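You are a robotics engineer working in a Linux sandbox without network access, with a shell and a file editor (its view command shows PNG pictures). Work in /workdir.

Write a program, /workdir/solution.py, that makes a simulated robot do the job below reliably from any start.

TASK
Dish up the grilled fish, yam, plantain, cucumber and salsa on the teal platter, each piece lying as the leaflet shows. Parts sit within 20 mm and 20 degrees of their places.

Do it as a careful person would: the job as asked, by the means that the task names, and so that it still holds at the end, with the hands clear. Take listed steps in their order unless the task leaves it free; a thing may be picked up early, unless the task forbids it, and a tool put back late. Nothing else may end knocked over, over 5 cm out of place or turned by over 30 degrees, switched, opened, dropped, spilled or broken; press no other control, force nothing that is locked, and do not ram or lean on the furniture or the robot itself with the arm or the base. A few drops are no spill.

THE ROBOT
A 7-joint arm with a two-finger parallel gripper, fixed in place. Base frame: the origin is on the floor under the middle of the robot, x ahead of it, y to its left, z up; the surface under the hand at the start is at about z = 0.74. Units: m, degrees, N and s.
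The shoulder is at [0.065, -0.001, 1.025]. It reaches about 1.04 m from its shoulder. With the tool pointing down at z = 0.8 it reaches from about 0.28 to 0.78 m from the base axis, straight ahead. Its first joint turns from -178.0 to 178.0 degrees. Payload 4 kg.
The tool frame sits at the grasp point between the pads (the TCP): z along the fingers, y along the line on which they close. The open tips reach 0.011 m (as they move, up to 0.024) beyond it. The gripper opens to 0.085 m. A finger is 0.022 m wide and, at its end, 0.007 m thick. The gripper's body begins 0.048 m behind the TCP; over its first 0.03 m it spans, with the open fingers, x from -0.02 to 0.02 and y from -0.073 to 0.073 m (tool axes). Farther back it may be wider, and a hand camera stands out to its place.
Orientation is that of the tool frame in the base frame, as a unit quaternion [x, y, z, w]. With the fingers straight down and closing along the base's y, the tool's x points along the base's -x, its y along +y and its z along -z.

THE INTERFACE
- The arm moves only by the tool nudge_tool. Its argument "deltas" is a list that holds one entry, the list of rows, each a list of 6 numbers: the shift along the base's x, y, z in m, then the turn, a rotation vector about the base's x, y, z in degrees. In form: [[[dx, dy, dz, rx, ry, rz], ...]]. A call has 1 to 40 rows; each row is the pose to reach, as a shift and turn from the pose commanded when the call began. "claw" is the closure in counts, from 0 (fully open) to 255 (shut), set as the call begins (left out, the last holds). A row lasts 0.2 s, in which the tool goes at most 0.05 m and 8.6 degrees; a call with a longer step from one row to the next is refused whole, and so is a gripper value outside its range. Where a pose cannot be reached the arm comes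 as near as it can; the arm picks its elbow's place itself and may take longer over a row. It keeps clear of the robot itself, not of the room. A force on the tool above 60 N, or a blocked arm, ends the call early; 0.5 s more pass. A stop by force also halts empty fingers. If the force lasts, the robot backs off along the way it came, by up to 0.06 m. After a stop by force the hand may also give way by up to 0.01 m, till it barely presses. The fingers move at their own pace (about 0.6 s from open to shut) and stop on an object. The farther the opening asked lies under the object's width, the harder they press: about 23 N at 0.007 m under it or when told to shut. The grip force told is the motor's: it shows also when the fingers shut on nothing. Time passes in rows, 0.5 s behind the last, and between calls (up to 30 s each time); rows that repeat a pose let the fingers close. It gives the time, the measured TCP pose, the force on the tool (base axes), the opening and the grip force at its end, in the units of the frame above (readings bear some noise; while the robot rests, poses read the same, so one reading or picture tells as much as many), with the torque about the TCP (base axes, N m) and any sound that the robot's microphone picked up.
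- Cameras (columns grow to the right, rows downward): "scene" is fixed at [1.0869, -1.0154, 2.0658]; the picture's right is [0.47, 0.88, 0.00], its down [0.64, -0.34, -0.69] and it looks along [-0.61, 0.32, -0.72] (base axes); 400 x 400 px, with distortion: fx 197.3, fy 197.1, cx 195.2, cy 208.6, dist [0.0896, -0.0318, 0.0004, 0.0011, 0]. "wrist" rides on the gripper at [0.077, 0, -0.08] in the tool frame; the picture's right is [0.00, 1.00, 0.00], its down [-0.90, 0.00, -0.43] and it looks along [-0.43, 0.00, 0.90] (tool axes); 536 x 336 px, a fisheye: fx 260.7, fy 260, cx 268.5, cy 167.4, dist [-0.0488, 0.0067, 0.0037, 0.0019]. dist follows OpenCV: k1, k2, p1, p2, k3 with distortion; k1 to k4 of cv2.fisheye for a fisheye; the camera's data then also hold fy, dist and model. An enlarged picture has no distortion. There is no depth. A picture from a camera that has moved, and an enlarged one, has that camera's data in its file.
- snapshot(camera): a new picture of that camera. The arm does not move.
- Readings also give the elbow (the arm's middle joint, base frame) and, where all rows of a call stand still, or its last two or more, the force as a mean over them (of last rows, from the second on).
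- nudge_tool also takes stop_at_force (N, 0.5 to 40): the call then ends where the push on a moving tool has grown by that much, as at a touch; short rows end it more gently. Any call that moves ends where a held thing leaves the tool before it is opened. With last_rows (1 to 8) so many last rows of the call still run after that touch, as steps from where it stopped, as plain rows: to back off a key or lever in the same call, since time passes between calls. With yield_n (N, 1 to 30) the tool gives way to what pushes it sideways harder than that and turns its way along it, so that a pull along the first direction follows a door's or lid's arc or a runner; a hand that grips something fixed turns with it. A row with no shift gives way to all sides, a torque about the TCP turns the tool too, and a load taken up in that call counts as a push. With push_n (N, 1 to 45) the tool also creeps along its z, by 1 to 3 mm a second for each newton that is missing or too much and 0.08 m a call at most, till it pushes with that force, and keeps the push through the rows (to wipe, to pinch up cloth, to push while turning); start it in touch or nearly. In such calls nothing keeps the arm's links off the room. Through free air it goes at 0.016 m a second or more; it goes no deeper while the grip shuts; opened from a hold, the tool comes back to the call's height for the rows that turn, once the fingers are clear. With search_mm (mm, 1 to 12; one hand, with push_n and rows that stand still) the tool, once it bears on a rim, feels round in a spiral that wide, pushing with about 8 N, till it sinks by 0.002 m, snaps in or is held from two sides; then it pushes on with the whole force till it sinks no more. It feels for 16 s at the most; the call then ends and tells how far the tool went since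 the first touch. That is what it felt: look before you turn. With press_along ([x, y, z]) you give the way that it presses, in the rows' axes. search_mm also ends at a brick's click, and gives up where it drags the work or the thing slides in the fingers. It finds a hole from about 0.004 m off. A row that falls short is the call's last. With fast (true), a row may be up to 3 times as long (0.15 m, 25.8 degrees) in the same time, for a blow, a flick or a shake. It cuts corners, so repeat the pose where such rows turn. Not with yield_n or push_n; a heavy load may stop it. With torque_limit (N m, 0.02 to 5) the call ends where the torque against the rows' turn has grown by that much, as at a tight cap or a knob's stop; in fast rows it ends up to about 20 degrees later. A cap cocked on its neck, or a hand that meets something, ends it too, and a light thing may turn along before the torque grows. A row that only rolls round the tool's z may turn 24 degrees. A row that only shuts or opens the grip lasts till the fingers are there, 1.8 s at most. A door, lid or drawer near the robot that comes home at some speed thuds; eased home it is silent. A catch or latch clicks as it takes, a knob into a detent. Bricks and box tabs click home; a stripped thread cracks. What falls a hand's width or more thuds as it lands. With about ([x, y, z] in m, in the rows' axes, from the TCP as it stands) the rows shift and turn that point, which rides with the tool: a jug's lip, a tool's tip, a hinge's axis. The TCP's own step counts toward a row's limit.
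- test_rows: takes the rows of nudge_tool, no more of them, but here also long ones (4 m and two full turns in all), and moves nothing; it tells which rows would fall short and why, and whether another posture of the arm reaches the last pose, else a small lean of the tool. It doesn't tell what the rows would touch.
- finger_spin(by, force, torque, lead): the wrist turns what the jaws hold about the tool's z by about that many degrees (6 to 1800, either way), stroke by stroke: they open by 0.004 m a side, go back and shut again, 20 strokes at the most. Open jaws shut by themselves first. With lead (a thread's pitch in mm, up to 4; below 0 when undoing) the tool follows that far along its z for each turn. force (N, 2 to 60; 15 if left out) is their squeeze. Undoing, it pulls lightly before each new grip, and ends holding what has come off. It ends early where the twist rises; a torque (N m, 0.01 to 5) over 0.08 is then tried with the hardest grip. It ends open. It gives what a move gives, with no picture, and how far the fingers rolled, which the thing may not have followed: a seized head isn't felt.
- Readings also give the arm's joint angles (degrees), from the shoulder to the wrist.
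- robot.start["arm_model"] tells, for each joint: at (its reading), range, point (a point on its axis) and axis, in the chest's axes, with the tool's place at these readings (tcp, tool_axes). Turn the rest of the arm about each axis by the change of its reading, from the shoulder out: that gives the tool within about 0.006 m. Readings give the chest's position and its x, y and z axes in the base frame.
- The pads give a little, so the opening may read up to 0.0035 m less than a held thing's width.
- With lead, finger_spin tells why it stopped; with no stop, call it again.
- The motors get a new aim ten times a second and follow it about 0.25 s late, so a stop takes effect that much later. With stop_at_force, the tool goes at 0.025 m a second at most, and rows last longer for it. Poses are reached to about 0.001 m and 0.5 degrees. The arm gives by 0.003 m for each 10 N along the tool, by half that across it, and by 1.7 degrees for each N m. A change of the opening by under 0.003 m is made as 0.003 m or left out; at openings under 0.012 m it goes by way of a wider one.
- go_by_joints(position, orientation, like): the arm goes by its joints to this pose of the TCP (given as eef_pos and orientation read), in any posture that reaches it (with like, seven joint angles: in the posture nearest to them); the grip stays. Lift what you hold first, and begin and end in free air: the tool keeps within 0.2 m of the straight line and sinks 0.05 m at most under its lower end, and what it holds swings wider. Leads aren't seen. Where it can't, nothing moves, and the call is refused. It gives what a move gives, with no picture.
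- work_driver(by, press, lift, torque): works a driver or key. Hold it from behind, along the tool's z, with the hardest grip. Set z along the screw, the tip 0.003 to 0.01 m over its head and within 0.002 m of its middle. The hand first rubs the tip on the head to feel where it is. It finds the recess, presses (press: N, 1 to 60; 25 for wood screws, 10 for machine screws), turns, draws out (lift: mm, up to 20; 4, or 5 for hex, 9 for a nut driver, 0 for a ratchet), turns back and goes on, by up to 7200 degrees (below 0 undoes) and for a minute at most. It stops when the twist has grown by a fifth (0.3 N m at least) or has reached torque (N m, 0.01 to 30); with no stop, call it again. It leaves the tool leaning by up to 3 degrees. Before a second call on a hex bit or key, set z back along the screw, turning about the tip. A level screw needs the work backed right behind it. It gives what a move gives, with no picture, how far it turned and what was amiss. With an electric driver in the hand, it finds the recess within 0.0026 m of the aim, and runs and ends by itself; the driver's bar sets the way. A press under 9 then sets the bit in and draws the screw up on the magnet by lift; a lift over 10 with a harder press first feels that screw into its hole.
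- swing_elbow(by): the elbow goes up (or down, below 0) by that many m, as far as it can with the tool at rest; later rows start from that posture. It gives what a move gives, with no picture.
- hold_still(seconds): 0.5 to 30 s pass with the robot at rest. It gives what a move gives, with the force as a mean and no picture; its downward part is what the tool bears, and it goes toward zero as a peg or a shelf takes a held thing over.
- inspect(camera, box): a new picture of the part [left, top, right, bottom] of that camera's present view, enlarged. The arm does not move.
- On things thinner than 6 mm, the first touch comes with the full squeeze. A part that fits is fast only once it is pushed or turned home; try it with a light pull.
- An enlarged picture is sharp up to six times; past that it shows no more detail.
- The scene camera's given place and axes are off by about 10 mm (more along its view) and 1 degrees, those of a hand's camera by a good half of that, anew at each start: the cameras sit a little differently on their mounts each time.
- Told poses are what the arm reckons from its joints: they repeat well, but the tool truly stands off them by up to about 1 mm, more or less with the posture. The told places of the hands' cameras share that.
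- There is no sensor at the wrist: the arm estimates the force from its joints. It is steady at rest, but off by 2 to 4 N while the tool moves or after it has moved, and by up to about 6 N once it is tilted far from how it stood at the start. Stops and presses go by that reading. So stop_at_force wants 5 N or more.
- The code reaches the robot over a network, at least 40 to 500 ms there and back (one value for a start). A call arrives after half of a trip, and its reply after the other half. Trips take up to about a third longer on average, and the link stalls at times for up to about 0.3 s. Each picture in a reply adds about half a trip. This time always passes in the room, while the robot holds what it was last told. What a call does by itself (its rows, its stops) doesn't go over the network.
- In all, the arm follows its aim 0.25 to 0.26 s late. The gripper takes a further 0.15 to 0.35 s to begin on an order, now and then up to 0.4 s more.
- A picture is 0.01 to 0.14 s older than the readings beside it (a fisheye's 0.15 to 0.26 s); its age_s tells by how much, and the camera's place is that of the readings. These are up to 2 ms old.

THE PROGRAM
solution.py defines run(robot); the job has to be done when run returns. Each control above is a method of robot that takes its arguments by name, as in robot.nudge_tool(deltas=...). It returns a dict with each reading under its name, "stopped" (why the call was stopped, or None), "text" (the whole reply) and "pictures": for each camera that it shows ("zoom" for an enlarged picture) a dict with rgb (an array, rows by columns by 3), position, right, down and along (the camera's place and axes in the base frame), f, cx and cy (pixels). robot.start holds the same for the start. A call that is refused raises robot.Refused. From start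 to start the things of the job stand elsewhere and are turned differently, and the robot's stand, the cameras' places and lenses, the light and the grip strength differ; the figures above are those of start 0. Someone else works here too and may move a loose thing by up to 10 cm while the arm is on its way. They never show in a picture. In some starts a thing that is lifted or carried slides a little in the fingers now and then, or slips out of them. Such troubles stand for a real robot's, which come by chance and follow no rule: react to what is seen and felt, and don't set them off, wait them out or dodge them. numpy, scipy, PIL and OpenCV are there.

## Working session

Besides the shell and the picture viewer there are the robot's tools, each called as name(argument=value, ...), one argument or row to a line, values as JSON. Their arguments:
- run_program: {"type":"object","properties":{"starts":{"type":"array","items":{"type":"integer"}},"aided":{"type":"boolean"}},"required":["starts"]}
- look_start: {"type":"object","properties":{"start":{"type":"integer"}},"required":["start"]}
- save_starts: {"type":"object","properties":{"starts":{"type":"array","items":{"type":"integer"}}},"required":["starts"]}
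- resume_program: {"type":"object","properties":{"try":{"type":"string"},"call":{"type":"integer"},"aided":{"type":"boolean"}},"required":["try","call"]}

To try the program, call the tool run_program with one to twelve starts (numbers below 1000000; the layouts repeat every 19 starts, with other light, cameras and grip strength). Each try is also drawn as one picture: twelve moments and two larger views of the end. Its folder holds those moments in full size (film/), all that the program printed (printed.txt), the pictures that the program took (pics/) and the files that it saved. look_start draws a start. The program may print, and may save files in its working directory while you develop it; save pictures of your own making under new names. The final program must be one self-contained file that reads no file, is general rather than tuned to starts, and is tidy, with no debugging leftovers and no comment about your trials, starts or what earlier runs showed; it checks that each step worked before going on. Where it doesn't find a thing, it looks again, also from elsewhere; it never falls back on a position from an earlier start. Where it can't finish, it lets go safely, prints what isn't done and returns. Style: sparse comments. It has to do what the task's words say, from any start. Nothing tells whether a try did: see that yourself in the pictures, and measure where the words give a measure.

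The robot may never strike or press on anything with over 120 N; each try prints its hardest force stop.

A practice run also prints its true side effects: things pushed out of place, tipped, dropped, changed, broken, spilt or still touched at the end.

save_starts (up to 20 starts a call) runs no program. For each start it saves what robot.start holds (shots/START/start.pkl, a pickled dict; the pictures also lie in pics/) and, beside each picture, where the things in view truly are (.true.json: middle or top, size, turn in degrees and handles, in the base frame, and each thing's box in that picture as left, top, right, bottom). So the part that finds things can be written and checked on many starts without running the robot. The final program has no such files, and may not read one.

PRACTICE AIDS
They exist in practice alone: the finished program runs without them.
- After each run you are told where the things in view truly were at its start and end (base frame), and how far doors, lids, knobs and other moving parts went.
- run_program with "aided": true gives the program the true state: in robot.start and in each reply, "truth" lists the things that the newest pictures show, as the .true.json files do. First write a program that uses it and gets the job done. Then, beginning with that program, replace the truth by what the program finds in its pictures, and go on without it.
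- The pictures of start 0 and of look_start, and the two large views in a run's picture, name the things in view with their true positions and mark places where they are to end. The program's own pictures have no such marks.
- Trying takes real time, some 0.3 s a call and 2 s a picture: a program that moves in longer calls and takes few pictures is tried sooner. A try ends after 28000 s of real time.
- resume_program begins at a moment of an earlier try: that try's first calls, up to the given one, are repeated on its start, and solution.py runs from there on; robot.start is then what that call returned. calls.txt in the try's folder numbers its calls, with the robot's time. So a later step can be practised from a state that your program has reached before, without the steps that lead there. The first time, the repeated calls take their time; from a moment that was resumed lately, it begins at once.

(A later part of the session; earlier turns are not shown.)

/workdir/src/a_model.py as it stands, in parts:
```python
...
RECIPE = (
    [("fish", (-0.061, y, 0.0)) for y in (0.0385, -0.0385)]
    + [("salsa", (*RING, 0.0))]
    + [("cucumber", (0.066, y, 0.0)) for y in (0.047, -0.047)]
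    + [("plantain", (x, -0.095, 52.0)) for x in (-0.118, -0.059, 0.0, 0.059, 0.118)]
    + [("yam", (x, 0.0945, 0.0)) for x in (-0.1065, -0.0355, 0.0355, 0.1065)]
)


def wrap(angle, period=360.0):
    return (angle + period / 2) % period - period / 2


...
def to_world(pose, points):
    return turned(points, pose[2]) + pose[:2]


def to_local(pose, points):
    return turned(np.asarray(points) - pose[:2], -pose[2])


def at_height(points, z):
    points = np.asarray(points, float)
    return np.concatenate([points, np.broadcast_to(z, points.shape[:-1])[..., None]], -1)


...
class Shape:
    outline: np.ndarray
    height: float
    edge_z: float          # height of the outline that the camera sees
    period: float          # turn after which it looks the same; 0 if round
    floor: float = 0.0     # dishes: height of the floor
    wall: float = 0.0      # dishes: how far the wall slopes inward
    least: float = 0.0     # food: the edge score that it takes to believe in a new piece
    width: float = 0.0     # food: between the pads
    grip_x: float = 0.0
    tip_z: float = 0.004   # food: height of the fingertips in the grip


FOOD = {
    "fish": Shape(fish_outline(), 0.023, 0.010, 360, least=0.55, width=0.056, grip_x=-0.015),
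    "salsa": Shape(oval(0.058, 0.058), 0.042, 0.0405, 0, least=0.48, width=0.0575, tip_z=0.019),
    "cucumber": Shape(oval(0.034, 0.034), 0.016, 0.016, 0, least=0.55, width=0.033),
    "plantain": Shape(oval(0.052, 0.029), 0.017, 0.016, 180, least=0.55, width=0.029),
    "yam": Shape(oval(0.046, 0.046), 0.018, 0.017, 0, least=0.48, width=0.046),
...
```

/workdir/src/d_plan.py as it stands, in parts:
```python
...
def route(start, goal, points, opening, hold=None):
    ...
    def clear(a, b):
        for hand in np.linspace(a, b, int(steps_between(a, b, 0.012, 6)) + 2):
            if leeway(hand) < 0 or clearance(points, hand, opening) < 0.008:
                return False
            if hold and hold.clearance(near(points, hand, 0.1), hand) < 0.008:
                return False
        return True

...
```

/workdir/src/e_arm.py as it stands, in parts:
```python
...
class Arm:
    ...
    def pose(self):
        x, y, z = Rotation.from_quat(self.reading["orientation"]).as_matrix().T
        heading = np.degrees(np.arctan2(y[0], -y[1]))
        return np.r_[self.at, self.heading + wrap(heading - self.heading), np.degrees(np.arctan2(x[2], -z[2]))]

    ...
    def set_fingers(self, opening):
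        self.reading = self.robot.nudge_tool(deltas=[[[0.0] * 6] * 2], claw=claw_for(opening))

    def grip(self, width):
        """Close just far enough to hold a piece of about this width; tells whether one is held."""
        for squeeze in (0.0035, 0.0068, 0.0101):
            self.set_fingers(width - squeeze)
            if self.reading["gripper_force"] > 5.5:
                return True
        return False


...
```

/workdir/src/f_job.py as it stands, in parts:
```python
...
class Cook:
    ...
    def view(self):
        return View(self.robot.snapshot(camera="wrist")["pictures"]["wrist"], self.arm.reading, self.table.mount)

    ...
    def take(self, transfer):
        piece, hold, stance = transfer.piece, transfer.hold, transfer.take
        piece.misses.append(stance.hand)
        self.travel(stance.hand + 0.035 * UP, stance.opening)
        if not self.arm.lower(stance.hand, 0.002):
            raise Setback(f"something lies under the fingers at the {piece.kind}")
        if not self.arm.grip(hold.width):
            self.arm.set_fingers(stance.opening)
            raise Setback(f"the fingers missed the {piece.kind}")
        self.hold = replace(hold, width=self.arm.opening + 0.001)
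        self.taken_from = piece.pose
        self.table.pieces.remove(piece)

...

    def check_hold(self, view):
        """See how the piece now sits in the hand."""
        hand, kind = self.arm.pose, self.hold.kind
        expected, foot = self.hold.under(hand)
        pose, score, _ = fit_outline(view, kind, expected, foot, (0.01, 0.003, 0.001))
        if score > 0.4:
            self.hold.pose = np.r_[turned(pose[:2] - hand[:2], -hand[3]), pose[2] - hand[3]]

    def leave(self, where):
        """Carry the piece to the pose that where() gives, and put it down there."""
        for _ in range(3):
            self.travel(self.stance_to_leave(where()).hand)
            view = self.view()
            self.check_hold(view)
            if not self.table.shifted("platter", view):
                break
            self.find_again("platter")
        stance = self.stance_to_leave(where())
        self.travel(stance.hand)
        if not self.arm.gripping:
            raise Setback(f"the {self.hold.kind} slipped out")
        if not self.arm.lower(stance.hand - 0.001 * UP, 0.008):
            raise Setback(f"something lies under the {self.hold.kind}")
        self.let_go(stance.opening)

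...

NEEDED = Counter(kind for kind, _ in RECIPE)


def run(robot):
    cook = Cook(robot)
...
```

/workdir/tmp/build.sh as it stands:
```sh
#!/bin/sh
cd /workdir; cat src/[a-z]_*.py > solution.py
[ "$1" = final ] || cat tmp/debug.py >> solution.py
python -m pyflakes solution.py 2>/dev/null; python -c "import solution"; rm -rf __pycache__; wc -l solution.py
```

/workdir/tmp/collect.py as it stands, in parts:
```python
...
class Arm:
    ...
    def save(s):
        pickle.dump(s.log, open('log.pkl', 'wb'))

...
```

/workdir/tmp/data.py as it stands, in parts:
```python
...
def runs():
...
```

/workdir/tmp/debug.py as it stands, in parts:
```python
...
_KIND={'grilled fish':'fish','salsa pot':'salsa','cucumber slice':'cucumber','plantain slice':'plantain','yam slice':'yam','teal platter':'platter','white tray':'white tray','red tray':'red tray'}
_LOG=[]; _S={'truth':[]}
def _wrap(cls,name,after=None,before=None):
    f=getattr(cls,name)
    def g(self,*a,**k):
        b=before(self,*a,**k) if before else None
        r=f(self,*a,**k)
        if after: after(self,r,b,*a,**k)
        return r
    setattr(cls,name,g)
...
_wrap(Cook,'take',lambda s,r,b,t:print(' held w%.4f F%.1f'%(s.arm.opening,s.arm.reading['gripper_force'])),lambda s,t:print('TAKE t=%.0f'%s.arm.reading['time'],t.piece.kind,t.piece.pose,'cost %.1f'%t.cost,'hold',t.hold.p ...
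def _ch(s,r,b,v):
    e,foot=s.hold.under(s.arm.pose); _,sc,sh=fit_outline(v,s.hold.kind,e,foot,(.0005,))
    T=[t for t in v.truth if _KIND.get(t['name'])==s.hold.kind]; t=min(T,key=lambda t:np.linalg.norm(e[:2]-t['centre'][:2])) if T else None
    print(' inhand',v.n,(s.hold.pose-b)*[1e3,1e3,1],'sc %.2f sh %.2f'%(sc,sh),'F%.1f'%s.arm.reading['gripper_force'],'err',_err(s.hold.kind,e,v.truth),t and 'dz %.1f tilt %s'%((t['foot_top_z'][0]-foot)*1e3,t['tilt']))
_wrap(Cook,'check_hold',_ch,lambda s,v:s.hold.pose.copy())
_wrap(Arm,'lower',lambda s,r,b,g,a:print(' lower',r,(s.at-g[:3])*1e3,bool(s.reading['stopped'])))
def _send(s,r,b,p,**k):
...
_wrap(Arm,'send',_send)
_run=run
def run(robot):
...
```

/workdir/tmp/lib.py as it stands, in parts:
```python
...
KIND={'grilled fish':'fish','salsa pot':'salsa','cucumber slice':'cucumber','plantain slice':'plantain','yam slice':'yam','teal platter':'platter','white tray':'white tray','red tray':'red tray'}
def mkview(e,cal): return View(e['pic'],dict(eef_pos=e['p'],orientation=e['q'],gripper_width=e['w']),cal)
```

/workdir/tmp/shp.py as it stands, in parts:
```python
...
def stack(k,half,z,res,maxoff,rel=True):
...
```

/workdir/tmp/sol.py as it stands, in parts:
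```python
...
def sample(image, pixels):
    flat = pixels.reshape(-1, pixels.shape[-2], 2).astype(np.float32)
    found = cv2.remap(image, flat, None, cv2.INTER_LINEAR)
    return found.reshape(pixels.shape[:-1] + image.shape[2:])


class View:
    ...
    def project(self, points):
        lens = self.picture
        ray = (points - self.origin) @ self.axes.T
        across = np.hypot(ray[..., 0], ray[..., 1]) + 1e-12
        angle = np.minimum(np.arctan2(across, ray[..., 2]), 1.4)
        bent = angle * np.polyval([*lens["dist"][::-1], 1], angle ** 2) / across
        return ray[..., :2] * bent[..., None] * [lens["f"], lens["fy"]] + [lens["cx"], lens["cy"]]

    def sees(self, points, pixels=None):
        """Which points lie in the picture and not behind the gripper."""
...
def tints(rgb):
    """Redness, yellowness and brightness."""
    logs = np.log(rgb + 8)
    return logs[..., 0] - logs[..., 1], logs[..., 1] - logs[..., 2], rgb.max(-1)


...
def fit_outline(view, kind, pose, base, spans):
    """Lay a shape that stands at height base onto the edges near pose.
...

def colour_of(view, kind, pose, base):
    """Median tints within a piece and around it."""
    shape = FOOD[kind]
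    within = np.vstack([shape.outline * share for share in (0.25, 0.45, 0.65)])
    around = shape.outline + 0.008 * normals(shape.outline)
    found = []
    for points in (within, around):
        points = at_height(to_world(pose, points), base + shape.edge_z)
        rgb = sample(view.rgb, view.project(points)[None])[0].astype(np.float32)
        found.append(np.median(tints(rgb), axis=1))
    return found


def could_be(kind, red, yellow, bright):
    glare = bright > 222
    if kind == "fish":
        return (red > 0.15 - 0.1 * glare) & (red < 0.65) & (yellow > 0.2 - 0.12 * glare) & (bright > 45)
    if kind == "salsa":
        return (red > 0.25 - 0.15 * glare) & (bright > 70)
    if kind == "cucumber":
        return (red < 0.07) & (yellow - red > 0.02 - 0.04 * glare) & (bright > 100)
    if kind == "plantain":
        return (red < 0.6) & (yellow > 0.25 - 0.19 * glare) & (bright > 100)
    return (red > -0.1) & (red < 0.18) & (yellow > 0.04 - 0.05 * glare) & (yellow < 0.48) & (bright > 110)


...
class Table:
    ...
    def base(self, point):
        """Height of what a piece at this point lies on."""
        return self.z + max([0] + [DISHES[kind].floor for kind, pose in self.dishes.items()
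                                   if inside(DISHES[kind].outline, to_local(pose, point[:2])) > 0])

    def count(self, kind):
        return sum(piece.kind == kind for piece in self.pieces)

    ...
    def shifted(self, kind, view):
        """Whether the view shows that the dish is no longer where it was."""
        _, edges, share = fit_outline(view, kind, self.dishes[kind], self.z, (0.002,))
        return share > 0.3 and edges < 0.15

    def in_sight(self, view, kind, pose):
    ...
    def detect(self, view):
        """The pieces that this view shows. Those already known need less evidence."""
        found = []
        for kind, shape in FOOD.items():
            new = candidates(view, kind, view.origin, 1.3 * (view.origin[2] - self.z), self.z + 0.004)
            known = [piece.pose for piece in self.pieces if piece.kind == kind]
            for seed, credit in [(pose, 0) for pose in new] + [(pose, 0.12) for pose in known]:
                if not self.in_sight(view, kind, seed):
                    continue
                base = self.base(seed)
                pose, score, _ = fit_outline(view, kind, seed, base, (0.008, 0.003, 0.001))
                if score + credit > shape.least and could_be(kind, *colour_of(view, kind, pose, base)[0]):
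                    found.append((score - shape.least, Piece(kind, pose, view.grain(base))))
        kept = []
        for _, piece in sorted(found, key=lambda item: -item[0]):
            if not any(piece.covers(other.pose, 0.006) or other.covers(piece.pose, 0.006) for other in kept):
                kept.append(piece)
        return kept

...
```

View /workdir/start0/pics/000_scene.png

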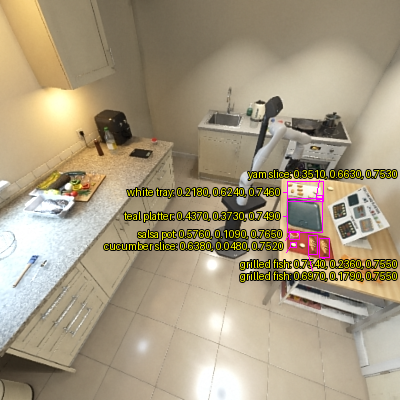

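```bash
cd /workdir; ls runs/011_start1 runs/011_start1/film; cat runs/011_start1/printed.txt | cut -c1-220 | head -150; cat tmp/lib.py tmp/show.py tmp/data.py tmp/w1.py
```

```text
runs/011_start1:
calls.txt
film
film.png
log.pkl
pics
printed.txt
solution.py

runs/011_start1/film:
00_0s.png
01_44s.png
02_85s.png
03_117s.png
04_153s.png
05_183s.png
06_235s.png
07_281s.png
08_351s.png
09_439s.png
10_518s.png
11_615s.png
 locate platter True [  0.4313   0.3109 322.3847] 9/-1
 locate platter True [  0.4313   0.3106 322.6153] 9/-0
 locate white tray True [  0.1788   0.5242 134.525 ] 7/-0
 locate red tray True [  0.6493   0.061  134.6115] 7/-0
 view 0 n=8 c10 c11 f8/-0 f7/-0 y9 y10 y7 y9
 view 1 n=8 c11 f9/-1 y8 f7/-1 y10 y6 y10
 view 2 n=9 c7 c8 s8 f7/-0 f7/-0
 view 3 n=14 p9/1 p9/-1 p7/0 p9/-1 p7/-1 y7 y9 y5 y7
 cal [ 4.5983  0.7365 -3.7933  8.3573  1.3822  9.4939] 0.7400
 view 4 n=14 p3/1 y3 p3/1 y3 p3/0 p3/2 p4/-1
 cal [ 4.4369 -1.4022 -4.1536 10.6018  0.8216  9.0815] 0.7401
 view 5 n=14 p1/2 p1/1 p1/0 y1 p1/-1 y1 p1/3
 cal [ 4.0652 -2.4712 -4.0398 12.86   -0.5879  8.4677] 0.7401
 view 6 n=14 p2/0 p1/1 p2/1 p1/2 y1 p2/-2 y1 y0
 cal [ 4.2361 -2.0949 -5.2186 12.651  -1.0445  7.8632] 0.7414
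 locate platter True [  0.4307   0.3022 323.4461] 1/0
 locate white tray True [  0.1827   0.5182 134.8835] 1/-0
 locate red tray True [  0.6451   0.0562 135.    ] 1/0
 view 0 n=7 c1 c1 f1/0 f0/-0 y0 y1 y1
 view 1 n=7 c0 c1 f1/-0 y0 f1/-0 y1 y2
 view 2 n=8 c1 c1 s1 f1/0 f1/-0
 view 3 n=14 p2/1 p2/0 p1/2 p2/-1 p1/-1 y1 y2 y0 y1
 view 4 n=14 p1/1 y2 p1/0 y1 p2/-2 p2/2
 view 5 n=14 p1/2 p2/1 p2/-1 y1 p2/-1 y1 p1/1
 view 6 n=14 p2/0 p2/-1 p2/-1 p1/-0 y1 p2/-1 y1 y0
 cal [ 4.3777 -2.4624 -4.7812 13.1606 -0.6142  7.8274] 0.7409
 locate platter True [  0.4308   0.3028 323.4115] 1/0
 view 7 n=14 c1 c1 p1/-0 s1 p2/-1 f1/-0 p2/0 p2/-1 y1 y1 y1 f1/0
 view 8 n=14 c2 c2 f2/0 f1/-0
TAKE t=94 fish [  0.6633   0.0742 315.4435] cost 4.7 hold [0.015 0.    0.   ] 0 0.0 hand [  0.6526   0.0847   0.769  -44.5565   0.    ] open 0.0660
 lower True [ 0.519   0.3144 -0.2138] False
 held w0.0511 F8.9
 inhand 9 [-1.4441  2.3536 -3.0359] sc 0.47 sh 0.52 F9.0 err 3/-3 dz -3.1 tilt 1
 lower True [-0.5406  0.6097  1.8862] True
 view 10 n=14 f1/-0
 view 11 n=14 c1 f1/-0
TAKE t=130 fish [  0.7198   0.1304 314.8761] cost 9.5 hold [0.0134 0.     0.    ] -6 1.5 hand [  0.7103   0.1399   0.7721 -45.1239  -6.    ] open 0.0700
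 lower True [-0.1035 -0.3321  0.0468] False
 held w0.0511 F7.4
 SHORT [  0.7105   0.1395   0.7949 -45.2143  -6.0224] [  0.3481   0.3162   0.7974 -36.5885  -6.    ] [4.5, 67.1, -17.6, 41.1, 11.5, 76.5, -60.3] stopped in row 3: the held thing left the tool; the commanded pose is now t
Trying again: the arm stopped short (stopped in row 3: the held thing left the tool; the commanded pose is now the measured one)
 view 12 n=14 c1 c2 s1 f2/-0
 view 13 n=14 c2 c2 f2/-0
TAKE t=153 fish [  0.7197   0.131  316.8815] cost 9.4 hold [0.0184 0.     0.    ] 12 1.7 hand [  0.7062   0.1435   0.7729 -43.1185  12.    ] open 0.0700
 lower True [ 0.4774 -0.4476  0.1395] False
 held w0.0507 F7.7
 inhand 14 [ 1.4369 -1.117   0.9587] sc 0.52 sh 0.57 F8.1 err 1/2 dz -2.7 tilt 2
 lower True [-0.294   0.3917  1.4395] False
 view 15 n=14 f1/-1 f1/0
 view 16 n=14 c2 s1
TAKE t=189 salsa [ 0.5375 -0.0086  0.    ] cost 0.6 hold [0. 0. 0.] 0 0.0 hand [ 0.5375 -0.0086  0.7837 -0.      0.    ] open 0.0775
 lower True [-0.3194  0.2886 -0.3766] False
 held w0.0576 F20.3
 inhand 17 [2.7888 0.5894 0.    ] sc 0.58 sh 0.39 F20.3 err 3 dz -0.8 tilt 1
 lower True [ 0.352  -0.171   1.1234] False
 view 18 n=14 s1
 view 19 n=14 c2 c2
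TAKE t=220 cucumber [ 0.6475 -0.0128  0.    ] cost 1.0 hold [0. 0. 0.] 0 0.0 hand [ 0.6475 -0.0128  0.7727 20.      0.    ] open 0.0530
 lower True [-0.0819  0.2051 -0.9881] False
 held w0.0319 F8.5
 inhand 20 [ 1.9305 -0.5793  0.    ] sc 0.65 sh 0.50 F8.8 err 3 dz -4.9 tilt 0
 lower True [ 0.0573 -0.386   5.0119] True
 view 21 n=14 s1 c1
 view 22 n=14 c2
TAKE t=256 cucumber [ 0.6166 -0.0599  0.    ] cost 0.7 hold [0. 0. 0.] 0 0.0 hand [ 0.6166 -0.0599  0.7727 -0.      0.    ] open 0.0530
 lower True [-0.3042  0.0091  0.1119] False
 held w0.0325 F7.7
 inhand 23 [1.0708 1.19   0.    ] sc 0.79 sh 0.50 F7.2 err 2 dz -1.2 tilt 0
 lower True [ 0.2498 -0.0566  1.2119] False
 view 24 n=14 c2 s1 c1
 view 25 n=14 p1/-2 p1/1 p1/1 p2/-2 p2/-1
TAKE t=290 plantain [ 0.0772  0.4613 55.5926] cost 1.5 hold [0. 0. 0.] 0 0.0 hand [ 0.0772  0.4613  0.7731 55.5926  0.    ] open 0.0490
 lower True [ 0.1359 -0.0282 -0.363 ] False
 held w0.0289 F12.2
 inhand 26 [-2.5112  1.2273 -3.8564] sc 0.46 sh 0.50 F12.1 err 1/-4 dz -0.8 tilt 0
 lower True [-0.3723 -0.113   0.637 ] False
 view 27 n=14 p1/-1 f1/0 p2/0 p2/1 y1
 view 28 n=14 p2/1 p1/-1 p2/-3 p2/-2 y0
TAKE t=325 plantain [  0.1702   0.499  137.2037] cost 2.0 hold [0. 0. 0.] 0 0.0 hand [  0.1702   0.499    0.7731 137.2037   0.    ] open 0.0490
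 lower True [ 0.1885 -0.5087 -0.463 ] False
 held w0.0289 F13.0
 inhand 29 [-1.0675  0.8204  2.7546] sc 0.47 sh 0.48 F13.3 err 1/1 dz -0.8 tilt 1
 lower True [-0.4913  0.3914  0.737 ] False
 view 30 n=14 c2 p1/2 f1/0 p1/-0 f35/179 GONE fish[  0.4046   0.3678 325.438 ]
 view 31 n=14 y2 p1/1 p1/-3 p2/3 f35/179
TAKE t=361 plantain [ 0.2012  0.4494 45.5509] cost 1.7 hold [0. 0. 0.] 0 0.0 hand [ 0.2012  0.4494  0.7731 45.5509  0.    ] open 0.0490
 lower True [-0.0699  0.2749 -0.363 ] False
 held w0.0289 F12.1
 inhand 32 [0. 0. 0.] sc 0.20 sh 0.56 F11.5 err 2/0 dz -1.5 tilt 1
 lower True [ 0.2567 -0.1074  1.237 ] True
 dish white tray 33 0.26 0.27 False
 view 33 n=14 c2 p1/0 f1/-1 f2/0 p1/1 GONE fish[  0.3754   0.3882 145.2783]
 view 34 n=14 p1/1 y2 y2
TAKE t=394 plantain [ 0.1138  0.5371 45.5509] cost 1.8 hold [0. 0. 0.] 0 0.0 hand [ 0.1138  0.5371  0.7731 45.5509  0.    ] open 0.0490
 lower True [-0.171  -0.4288 -0.763 ] False
 held w0.0289 F11.4
 inhand 35 [-2.1382  1.6365 -5.5092] sc 0.58 sh 0.50 F11.9 err 2/-5 dz -1.8 tilt 1
 lower True [-0.0982 -0.6745  1.537 ] True
 dish white tray 36 0.13 0.23 False
 view 36 n=14 c2 p0/0 c1 p1/1 f2/0 f1/-1
 view 37 n=14 p2/0 y1 y0
TAKE t=432 plantain [  0.1372   0.4162 135.    ] cost 1.8 hold [0. 0. 0.] 0 0.0 hand [  0.1372   0.4162   0.7731 135.       0.    ] open 0.0490
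 lower True [ 0.6301  0.5249 -0.163 ] False
 held w0.0289 F11.1
 inhand 38 [-2.2028  1.4001 -4.4074] sc 0.47 sh 0.50 F11.4 err 2/-5 dz -0.5 tilt 0
 lower True [ 0.1631 -0.3015  4.437 ] True
 view 39 n=14 p1/-0 c1 c1 s1 p0/-2 f2/0 f1/-1
 view 40 n=14 y1 y2
TAKE t=469 yam [0.2208 0.5839 0.    ] cost 0.5 hold [0. 0. 0.] 0 0.0 hand [ 0.2208  0.5839  0.7709 70.      0.    ] open 0.0660
 lower True [ 0.3307  0.0396 -0.2435] False
 held w0.0464 F16.0
 inhand 41 [-0.1096  1.9008  0.    ] sc 0.39 sh 0.71 F16.0 err 3 dz -1.4 tilt 1
 lower True [-0.1334  0.008   0.7565] False
 view 42 n=14 y1 c2 y1 f35/179 GONE fish[  0.4053   0.368  325.2783]
 view 43 n=14 y1
TAKE t=503 yam [0.1214 0.6771 0.    ] cost 1.2 hold [0. 0. 0.] 0 0.0 hand [  0.1214   0.6771   0.7669 110.       0.    ] open 0.0660
 lower True [ 0.1692 -0.2179 -0.1435] False
 held w0.0467 F14.9
 inhand 44 [-1.1006  0.1969  0.    ] sc 0.43 sh 0.68 F15.0 err 1 dz -1.1 tilt 0
 lower True [-0.0202 -0.0658  0.8565] False
 view 45 n=14 y1 c2 s1 y1 f1/0 GONE fish[  0.3754   0.3877 145.1185]
 view 46 n=14 y1 y0
TAKE t=539 yam [0.2611 0.5079 0.    ] cost 1.0 hold [0. 0. 0.] 0 0.0 hand [  0.2611   0.5079   0.7709 100.       0.    ] open 0.0660
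 lower True [ 0.1961 -0.1421 -0.3435] False
 held w0.0467 F15.5
 inhand 47 [0. 0. 0.] sc 0.26 sh 0.71 F16.2 err 1 dz -0.9 tilt 1
 lower True [0.3984 0.0963 1.1565] False
 view 48 n=14 y1 c2 c3 y1 f1/-0 y2
 view 49 n=14 y1
TAKE t=572 yam [0.3973 0.6514 0.    ] cost 1.7 hold [0.003 0.    0.   ] 12 0.9 hand [ 0.3958  0.6488  0.7687 60.     12.    ] open 0.0660
 lower True [ 0.1588  0.1589 -0.1479] False
 held w0.0467 F14.7
 inhand 50 [-0.605  -0.4433  0.    ] sc 0.49 sh 0.60 F14.6 err 1 dz -0.9 tilt 1
 lower True [0.493  0.2392 0.7521] True
 view 51 n=14 y1 c2 y1 s1 c3 y2 y2
 locate platter True [  0.4303   0.303  323.0999] 1/0
 view 52 n=14 y1 c3 c2 p1/1 y1 y2 y2 p1/1 p0/-2 p1/-0 s1 p1/-0 f2/0 f1/-0
All pieces lie on the platter as the leaflet shows.
cpu 85 off f3 f2 s1 c4 c1 p4 p2 p1 p4 p5 y2 y2 y1 y2
import glob,sys,types
src=''.join(open(f).read() for f in sorted(glob.glob('/workdir/src/[a-z]_*.py')))
open('/workdir/tmp/sol.py','w').write(src)
sys.path.insert(0,'/workdir/tmp')
from sol import *
from data import *
np.set_printoptions(precision=3,suppress=True,linewidth=220)
KIND={'grilled fish':'fish','salsa pot':'salsa','cucumber slice':'cucumber','plantain slice':'plantain','yam slice':'yam','teal platter':'platter','white tray':'white tray','red tray':'red tray'}
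def mkview(e,cal): return View(e['pic'],dict(eef_pos=e['p'],orientation=e['q'],gripper_width=e['w']),cal)
from lib import *
from PIL import Image
D=runs(); cals=pickle.load(open('cals.pkl','rb')); rows=pickle.load(open('rows.pkl','rb'))
def tile(r):
    v=mkview(D[r['s']]['log'][r['i']],cals[r['s']]); sh=SHAPES[r['k']]; half=.11 if r['k']=='fish' else .05
    P=Plan(v,r['p'],half,.744+sh.edge_z,half/75); im=P.rgb.astype(np.uint8).copy()
    for q in P.cells(to_world(r['p'],sh.outline))[::2]: cv2.circle(im,(int(round(q[0])),int(round(q[1]))),1,(0,0,255))
    cv2.putText(im,'%s %d.%d %.2f'%(r['st'],r['s'],r['i'],r['sc']),(0,10),0,.4,(255,0,255)); return im
R=[r for r in rows if not r['ok']]+sorted([r for r in rows if r['ok']],key=lambda r:-r['d'])[:16]
R=R[:len(R)//8*8]
Image.fromarray(np.vstack([np.hstack([tile(r) for r in R[i:i+8]]) for i in range(0,len(R),8)])).save('l.png')
import pickle,glob,numpy as np
def runs():
    out={}
    for f in sorted(glob.glob('/workdir/runs/00[67]_start*/log.pkl')):
        s=int(f.split('start')[1].split('/')[0]); d=pickle.load(open(f,'rb'))
        T={}
        for e in d['log']:
            for t in e['truth']: T[(t['name'],tuple(t['centre']))]=t
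        d['things']=list(T.values()); out[s]=d
    return dict(sorted(out.items()))
from lib import *; import time
from multiprocessing import Pool
cv2.setNumThreads(1)
D=runs(); cals=pickle.load(open('cals.pkl','rb'))
def tp(t): return np.r_[t['centre'][:2],t['yaw']]
def go(s):
    d=D[s]; t0=time.time(); out='%2d'%s; T=Table(); T.mount=cals[s][:6]
    for t in d['things']:
        if KIND.get(t['name']) in DISHES: T.dishes[KIND[t['name']]]=tp(t)
        if 'leaf' in t['name']: T.leaflet=np.r_[to_world(tp(t),[0,-.0965]),t['yaw']]
    truth=[(KIND[t['name']],tp(t)) for t in d['things'] if KIND.get(t['name']) in FOOD]
    rows=[]
    for i,e in enumerate(d['log']):
        if e['tag'] in ('leafz',): continue
        v=mkview(e,T.mount); hit=set()
        for p in T.detect(v):
            ds=[np.linalg.norm(p.pose[:2]-q[:2])+(k!=p.kind) for k,q in truth]; j=int(np.argmin(ds)); per=FOOD[p.kind].period
            da=wrap(p.pose[2]-truth[j][1][2],per) if per else 0
            ok=ds[j]<.012 and abs(da)<20; base=T.base(p.pose)
            sc=fit_outline(v,p.kind,p.pose,base,(.0005,))[1]; w,a=colour_of(v,p.kind,p.pose,base)
            rows.append(dict(s=s,i=i,k=p.kind,p=p.pose,sc=sc,w=w,a=a,ok=ok,d=ds[j],da=da,st='ok' if ok else 'false'))
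            if ok: hit.add(j)
        for j,(k,q) in enumerate(truth):
            if j not in hit and T.in_sight(v,k,q):
                base=T.base(q); p,sc,_=fit_outline(v,k,q,base,(.003,.001)); w,a=colour_of(v,k,p,base)
                rows.append(dict(s=s,i=i,k=k,p=p,sc=sc,w=w,a=a,ok=False,d=0,da=0,st='miss'))
    return rows
if __name__=='__main__':
    with Pool(2) as P: rows=sum(P.map(go,list(D)),[])
    pickle.dump(rows,open('rows.pkl','wb'))
    for k in FOOD:
        R=[r for r in rows if r['k']==k]; G=[r for r in R if r['ok']]
        print(k,len(G),'score',np.percentile([r['sc'] for r in G],[0,2,10,50]),'err',np.percentile([r['d']*1e3 for r in G],[50,90,100]),'ang',np.percentile([abs(r['da']) for r in G],[50,90,100]))
        for r in R:
            if not r['ok']: print('   ',r['st'],r['s'],r['i'],'%.2f'%r['sc'],r['w'],r['a'],'%.3f %.0f'%(r['d'],r['da']))
```

View /workdir/runs/011_start1/film.png

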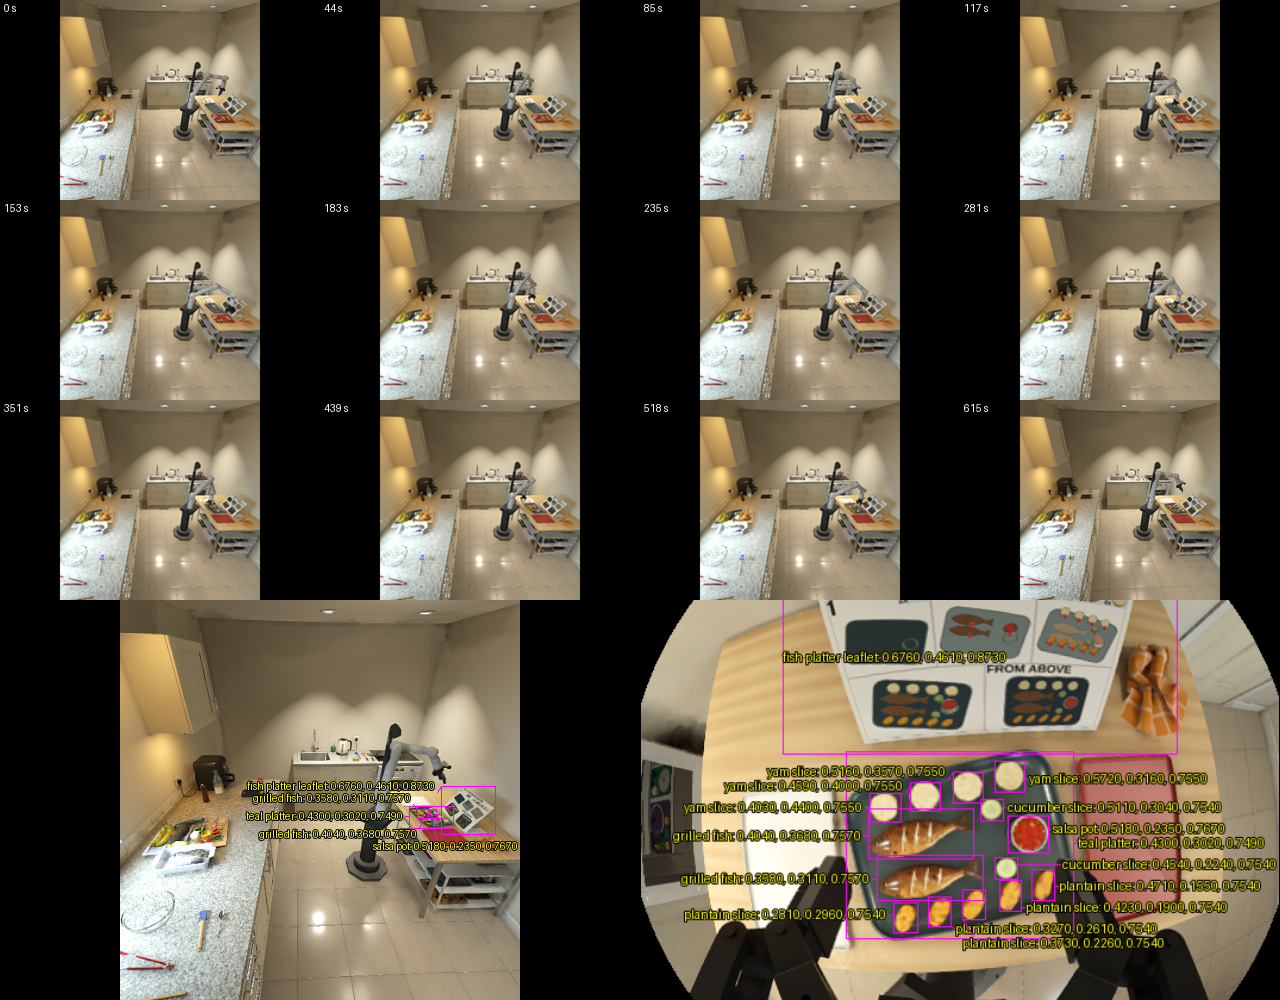

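```bash
cd /workdir; ls runs/011_start1/pics | head -5; ls runs/011_start1/pics | tail -3; ls shots; ls runs/00[2-5]_start1/ runs/002_start1/pics; cat runs/011_start1/calls.txt | sed -n 20,50p | cut -c1-200
```

```text
000_scene.json
000_scene.png
000_wrist.json
000_wrist.png
004_wrist.json
252_wrist.png
254_wrist.json
254_wrist.png
0
1
10
11
12
13
14
15
16
17
18
2
3
4
5
6
7
8
9
runs/002_start1/:
pics

runs/002_start1/pics:
000_scene.json
000_scene.png
000_wrist.json
000_wrist.png

runs/003_start1/:
calls.txt
film
film.png
pics
printed.txt
solution.py

runs/004_start1/:
calls.txt
film
film.png
pics
printed.txt
solution.py
z1.png
z2.png
z3.png
z4.png
z5.png

runs/005_start1/:
calls.txt
film
film.png
log.pkl
pics
printed.txt
solution.py
20 98.6 s nudge_tool
21 101.6 s nudge_tool
22 103.2 s nudge_tool
23 105.0 s nudge_tool
24 110.3 s nudge_tool
25 110.7 s snapshot
26 113.5 s nudge_tool
27 117.2 s nudge_tool
28 118.8 s nudge_tool
29 120.9 s nudge_tool
30 123.7 s nudge_tool
31 124.0 s snapshot
32 129.5 s nudge_tool
33 129.9 s snapshot
34 134.8 s nudge_tool
35 138.1 s nudge_tool
36 139.7 s nudge_tool
37 141.2 s nudge_tool
38 142.5 s nudge_tool
39 144.7 s nudge_tool
40 148.3 s nudge_tool
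41 148.7 s snapshot
42 153.3 s nudge_tool
43 153.7 s snapshot
44 157.6 s nudge_tool
45 160.7 s nudge_tool
46 162.3 s nudge_tool
47 163.8 s nudge_tool
48 169.7 s nudge_tool
49 170.1 s snapshot
50 173.0 s nudge_tool
```

View /workdir/runs/004_start1/z1.png

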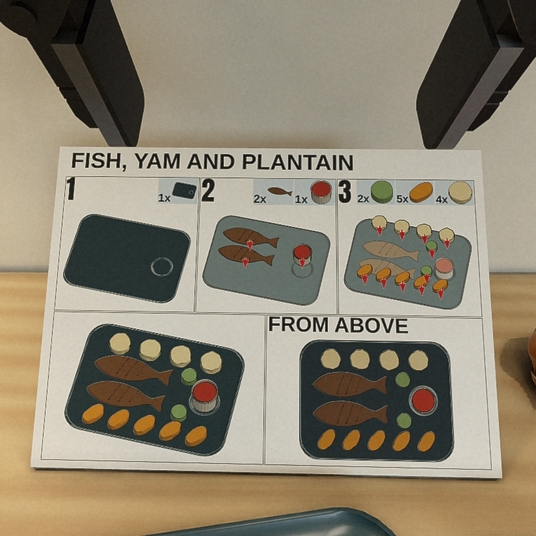

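```bash
cd /workdir; cat runs/014_start1/printed.txt | cut -c1-200 | tail -50; tail -60 runs/014_start1/solution.py | head -5
```

```text
   send 7 [0.4503 0.2704 1.1719] [-1.5, -0.3, 1.3] 0.0851 None
   send 35 [0.5926 0.1384 0.8917] [-1.0, -0.3, -0.3] 0.068 None
   send 19 [0.6513 0.0836 0.7978] [0.1, 0.0, -0.6] 0.068 None
   send 10 [0.6512 0.0831 0.768 ] [0.6, -1.2, 0.8] 0.068 None
True [-0.0001934  -0.0005066  -0.00015362]
fish 53.5>54.3@3.7 | 53.5>54.3@3.8 | 52.0>53.6@5.7 | 53.5>54.3@3.4 | 50.5>52.8@8.7 | 53.5>54.3@3.1 | 49.0>51.7@9.2 | 53.5>54.0@2.4
True [-3.93398282e-04 -6.60171780e-06  1.46380758e-04]
fish 52.0>53.6@5.8 | 52.0>54.0@5.3 | 49.0>50.7@6.9 | 52.0>52.1@0.0 | 46.0>47.1@3.9 | 52.0>52.1@0.0 | 43.0>45.6@9.1 | 52.0>52.1@0.1
True [-0.0004      0.0001     -0.00032786]
cucumber 32.0>33.3@3.0 | 32.0>33.3@3.5 | 31.0>32.9@5.9 | 32.0>33.3@3.0 | 30.0>32.5@7.4 | 32.0>33.3@4.0 | 29.0>31.9@10.5 | 32.0>33.3@2.5
True [-0.0003     -0.0003     -0.00012786]
cucumber 31.0>32.9@5.4 | 31.0>32.9@5.4 | 29.0>32.5@8.5 | 31.0>32.9@4.1 | 26.0>31.5@19.9 | 31.0>32.9@4.1
            if self.lying_at(kind, place, 0.4 if attempt < 3 else 0.7):
                return
            try:
                self.advance(kind, place)
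            except Setback as setback:
```

```bash
cd /workdir; python - <<'E'
import re
def sub(f,a,b):
    s=open(f).read(); assert s.count(a)==1,(f,a,s.count(a)); open(f,'w').write(s.replace(a,b))
A,B,C,D,Ef,F=['src/'+n+'.py' for n in 'a_model b_vision c_table d_plan e_arm f_job'.split()]
sub(A,'''    width: float = 0.0     # food: between the pads
''','''    width: float = 0.0     # food: between the pads
    squeeze: float = 0.0035  # food: how far under that width the fingers are sent
''')
sub(A,'least=0.55, width=0.056, grip_x','least=0.55, width=0.056, grip_x')
sub(A,'least=0.55, width=0.033)','least=0.55, width=0.034, squeeze=0.0027)')
sub(A,'''    + [("yam", (x, 0.0945, 0.0)) for x in (-0.1065, -0.0355, 0.0355, 0.1065)]
)
''','''    + [("yam", (x, 0.0945, 0.0)) for x in (-0.1065, -0.0355, 0.0355, 0.1065)]
)
NEEDED = Counter(kind for kind, _ in RECIPE)
''')
sub(F,'''NEEDED = Counter(kind for kind, _ in RECIPE)


''','')
sub(Ef,'''> 2.0

''','''> 1.2

''')
sub(Ef,'''    def grip(self, width):
        """Close just far enough to hold a piece of about this width; tells whether one is held."""
        for squeeze in (0.0035, 0.0068, 0.0101):
            self.set_fingers(width - squeeze)
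            if self.reading["gripper_force"] > 5.5:
''','''    def grip(self, opening):
        """Close to this opening, and farther only while nothing is felt; tells whether a piece is held."""
        for more in (0, 0.0033, 0.0066):
            self.set_fingers(opening - more)
            if self.reading["gripper_force"] > 2.0:
''')
sub(F,'self.arm.grip(hold.width)','self.arm.grip(hold.width - FOOD[piece.kind].squeeze)')
s=open(F).read(); i=s.index('    def check_hold'); j=s.index('    def leave(')
open(F,'w').write(s[:i]+s[j:])
sub(F,'''            view = self.view()
            self.check_hold(view)
            if not self.table.shifted("platter", view):
''','''            if not self.table.shifted("platter", self.view()):
''')
sub(D,'hand) < 0.008:\n                return False\n        return True','hand) < 0.014:\n                return False\n        return True')
sub(C,'''                pose, score, _ = fit_outline(view, kind, seed, base, (0.008, 0.003, 0.001))
                if score + credit > shape.least and could_be(kind, *colour_of(view, kind, pose, base)[0]):
                    found''','''                pose, score, _ = fit_outline(view, kind, seed, base, (0.008, 0.003, 0.001))
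                if score + credit < shape.least or not could_be(kind, *colour_of(view, kind, pose, base)):
                    continue
                if kind != "fish" or score > fit_outline(view, kind, end_for_end(pose), base, (0.008, 0.002))[1]:
                    found''')
s=open(B).read(); i=s.index('def colour_of'); j=s.index('def could_be')
open(B,'w').write(s[:i]+'''def end_for_end(fish):
    """The pose of a fish with its body in the same place and its head at the other end."""
    return np.r_[to_world(fish, [-0.035, 0]), fish[2] + 180]


def colour_of(view, kind, pose, base):
    """Median tints within a piece."""
    shape = FOOD[kind]
    within = np.vstack([shape.outline * share for share in (0.25, 0.45, 0.65)])
    points = at_height(to_world(pose, within), base + shape.edge_z)
    return np.median(tints(np.float32(sample(view.rgb, view.project(points)[None])[0])), axis=1)


'''+s[j:])
s=open('tmp/debug.py').read(); i=s.index('def _ch('); j=s.index("_wrap(Arm,'lower'")
open('tmp/debug.py','w').write(s[:i]+s[j:])
E
cat > tmp/w2.py <<'E'
# replay detection on logged views of full runs: python w2.py RUNGLOB
from lib import *; import time
from multiprocessing import Pool
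cv2.setNumThreads(1)
def tp(t): return np.r_[t['centre'][:2],t['yaw']]
def go(a):
    f,i,e=a
    if 'platter' not in e['dishes']: return []
    T=Table(z=e['z'],mount=e['mount'],dishes=e['dishes'],leaflet=e['leaflet']); v=mkview(e,e['mount']); out=[]
    truth=[(KIND[t['name']],tp(t)) for t in e['truth'] if KIND.get(t['name']) in FOOD]; hit=set()
    if e['hold'] or not truth: return []
    for p in T.detect(v):
        ds=[np.linalg.norm(p.pose[:2]-q[:2])+(k!=p.kind) for k,q in truth]; j=int(np.argmin(ds)); per=FOOD[p.kind].period
        da=wrap(p.pose[2]-truth[j][1][2],per) if per else 0
        if ds[j]<.014 and abs(da)<20: hit.add(j); out.append(('ok',))
        else: out.append(('false',f,i,p.kind,p.pose,'%.3f %.0f'%(ds[j],da),'%.2f'%fit_outline(v,p.kind,p.pose,T.base(p.pose),(.0005,))[1]))
    for j,(k,q) in enumerate(truth):
        if j not in hit and T.in_sight(v,k,q):
            p,sc,_=fit_outline(v,k,q,T.base(q),(.003,.001)); out.append(('miss',f,i,k,q,'%.2f'%sc,colour_of(v,k,p,T.base(q))))
    return out
if __name__=='__main__':
    jobs=[(f.split('/')[3],i,e) for g in sys.argv[1:] for f in sorted(glob.glob('/workdir/runs/%s/log.pkl'%g)) for i,e in enumerate(pickle.load(open(f,'rb'))['log']) if i>6]
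    with Pool(2) as P: R=sum(P.map(go,jobs),[])
    print(sum(r[0]=='ok' for r in R),'ok')
    for r in R:
        if r[0]!='ok': print(*r)
E
cd tmp; time python w2.py 011_start1
```

```text
139 ok
real	0m21.471s
user	0m35.225s
sys	0m0.418s
```

```bash
cd /workdir/tmp; cat > lfall.py <<'E'
from lib import *
from PIL import Image
D=runs(); cals=pickle.load(open('cals.pkl','rb')); tiles=[]
for s,d in D.items():
    t=[t for t in d['things'] if 'leaf' in t['name']][0]; tp=np.r_[t['centre'][:2],t['yaw']]; L=np.r_[to_world(tp,[0,-.0965]),t['yaw']]
    u,w=np.meshgrid(np.linspace(-.21,.21,300),np.linspace(.27,0,200))
    P=at_height(to_world(L,np.stack([u,w/1.8],-1)),.74+w)
    best=None
    for e in d['log']:
        if 'dist' not in e['pic'] or e['pic']['rgb'].shape[:2]!=(336,536): continue
        v=mkview(e,cals[s][:6]); px=v.project(P[::10,::10]); sc=v.sees(P[::10,::10]).mean()**4*np.linalg.norm(px[14,0]-px[14,-1])*np.linalg.norm(px[0,15]-px[-1,15])
        if best is None or sc>best[0]: best=(sc,v)
    im=sample(best[1].rgb,best[1].project(P)).copy(); cv2.putText(im,str(s),(2,20),0,.7,(255,0,0),2); tiles.append(im)
while len(tiles)%4: tiles.append(tiles[0]*0)
Image.fromarray(np.vstack([np.hstack(tiles[i:i+4]) for i in range(0,len(tiles),4)])).save('l.png')
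E
python lfall.py
```

```text
(no output)
```

View /workdir/tmp/l.png

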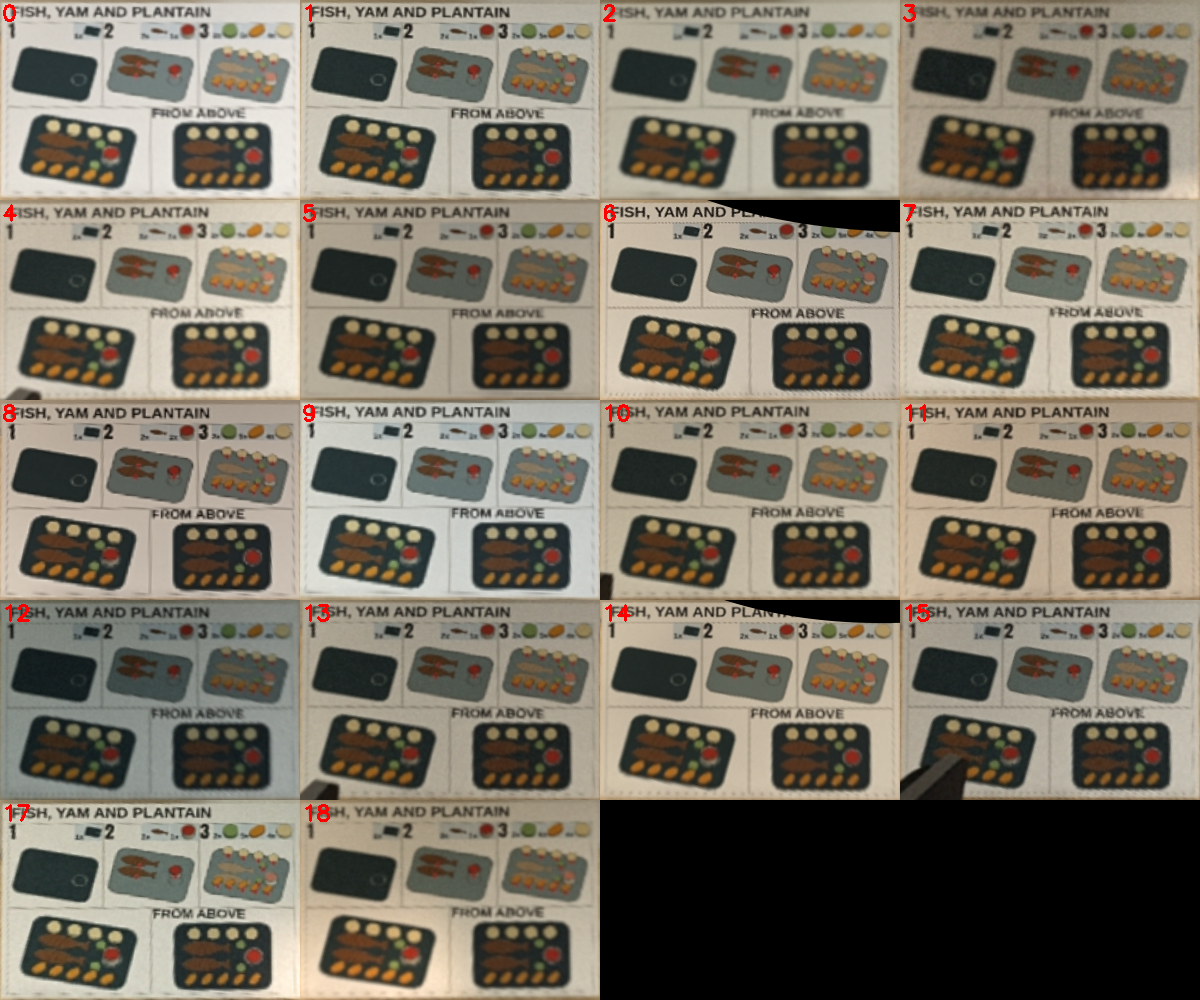

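```bash
cd /workdir; python - <<'E'
s=open('tmp/debug.py').read()
s=s.replace("_LOG=[];","""import builtins as _b
_OUT=[]; _SET=[]
def print(*a):
    t=' '.join(map(str,a)); _OUT.append(t)
    if t.startswith(('Trying','Stopped','Not done','All pieces')): _SET.append('[%d] '%len(_LOG)+t.replace('Trying again: ','')[:90])
_LOG=[];""")
i=s.index('_run=run')
s=s[:i]+'''def _dropinfo(s,r,b,o): pass
_wrap(Cook,'let_go',None,lambda s,o:print(' letgo F%.1f w%.4f'%(s.arm.reading['gripper_force'],s.arm.opening),s.arm.pose))
_wrap(Cook,'search',None,lambda s:(print('SEARCH',len(s.table.pieces),s.expected),_SET.append('[%d] search'%len(_LOG))))
_NOM=[(k,(p[0],{'fish':np.sign(p[1])*.0335,'plantain':-.094,'yam':.092}.get(k,p[1]),p[2])) for k,p in RECIPE]
def _score(truth):
    P=[t for t in truth if t['name']=='teal platter']
    if not P: return 'no truth'
    pl=np.r_[P[0]['centre'][:2],P[0]['yaw']]; out=[]
    for k,p in _NOM:
        T=[t for t in truth if _KIND.get(t['name'])==k]
        if not T: out.append(k[0]+'?'); continue
        t=min(T,key=lambda t:np.linalg.norm(to_local(pl,t['centre'][:2])-p[:2])); per=FOOD[k].period
        out.append(k[0]+'%.0f'%(1e3*np.linalg.norm(to_local(pl,t['centre'][:2])-p[:2]))+('/%.0f'%wrap(t['yaw']-pl[2]-p[2],per) if per else '')+('T%d'%t['tilt'] if t.get('tilt',0)>3 else ''))
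    return ' '.join(out)
_run=run
def run(robot):
    import pickle,traceback
    C=[]; init=Cook.__init__
    def i(self,r): init(self,r); C.append(self)
    Cook.__init__=i; t0=_time.process_time()
    try: _run(robot)
    except Exception: _b.print(traceback.format_exc()[-900:])
    Cook.__init__=init
    pickle.dump(dict(log=_LOG),open('log.pkl','wb')); open('dbg.txt','w').write('\\n'.join(_OUT)+'\\n')
    _b.print('\\n'.join(_SET)); _b.print('cpu %.0f'%(_time.process_time()-t0),'takes',sum(o.startswith('TAKE') for o in _OUT),'TRUE',_score(_S['truth']))
'''
open('tmp/debug.py','w').write(s)
E
tmp/build.sh
```

```text
1267 solution.py
```

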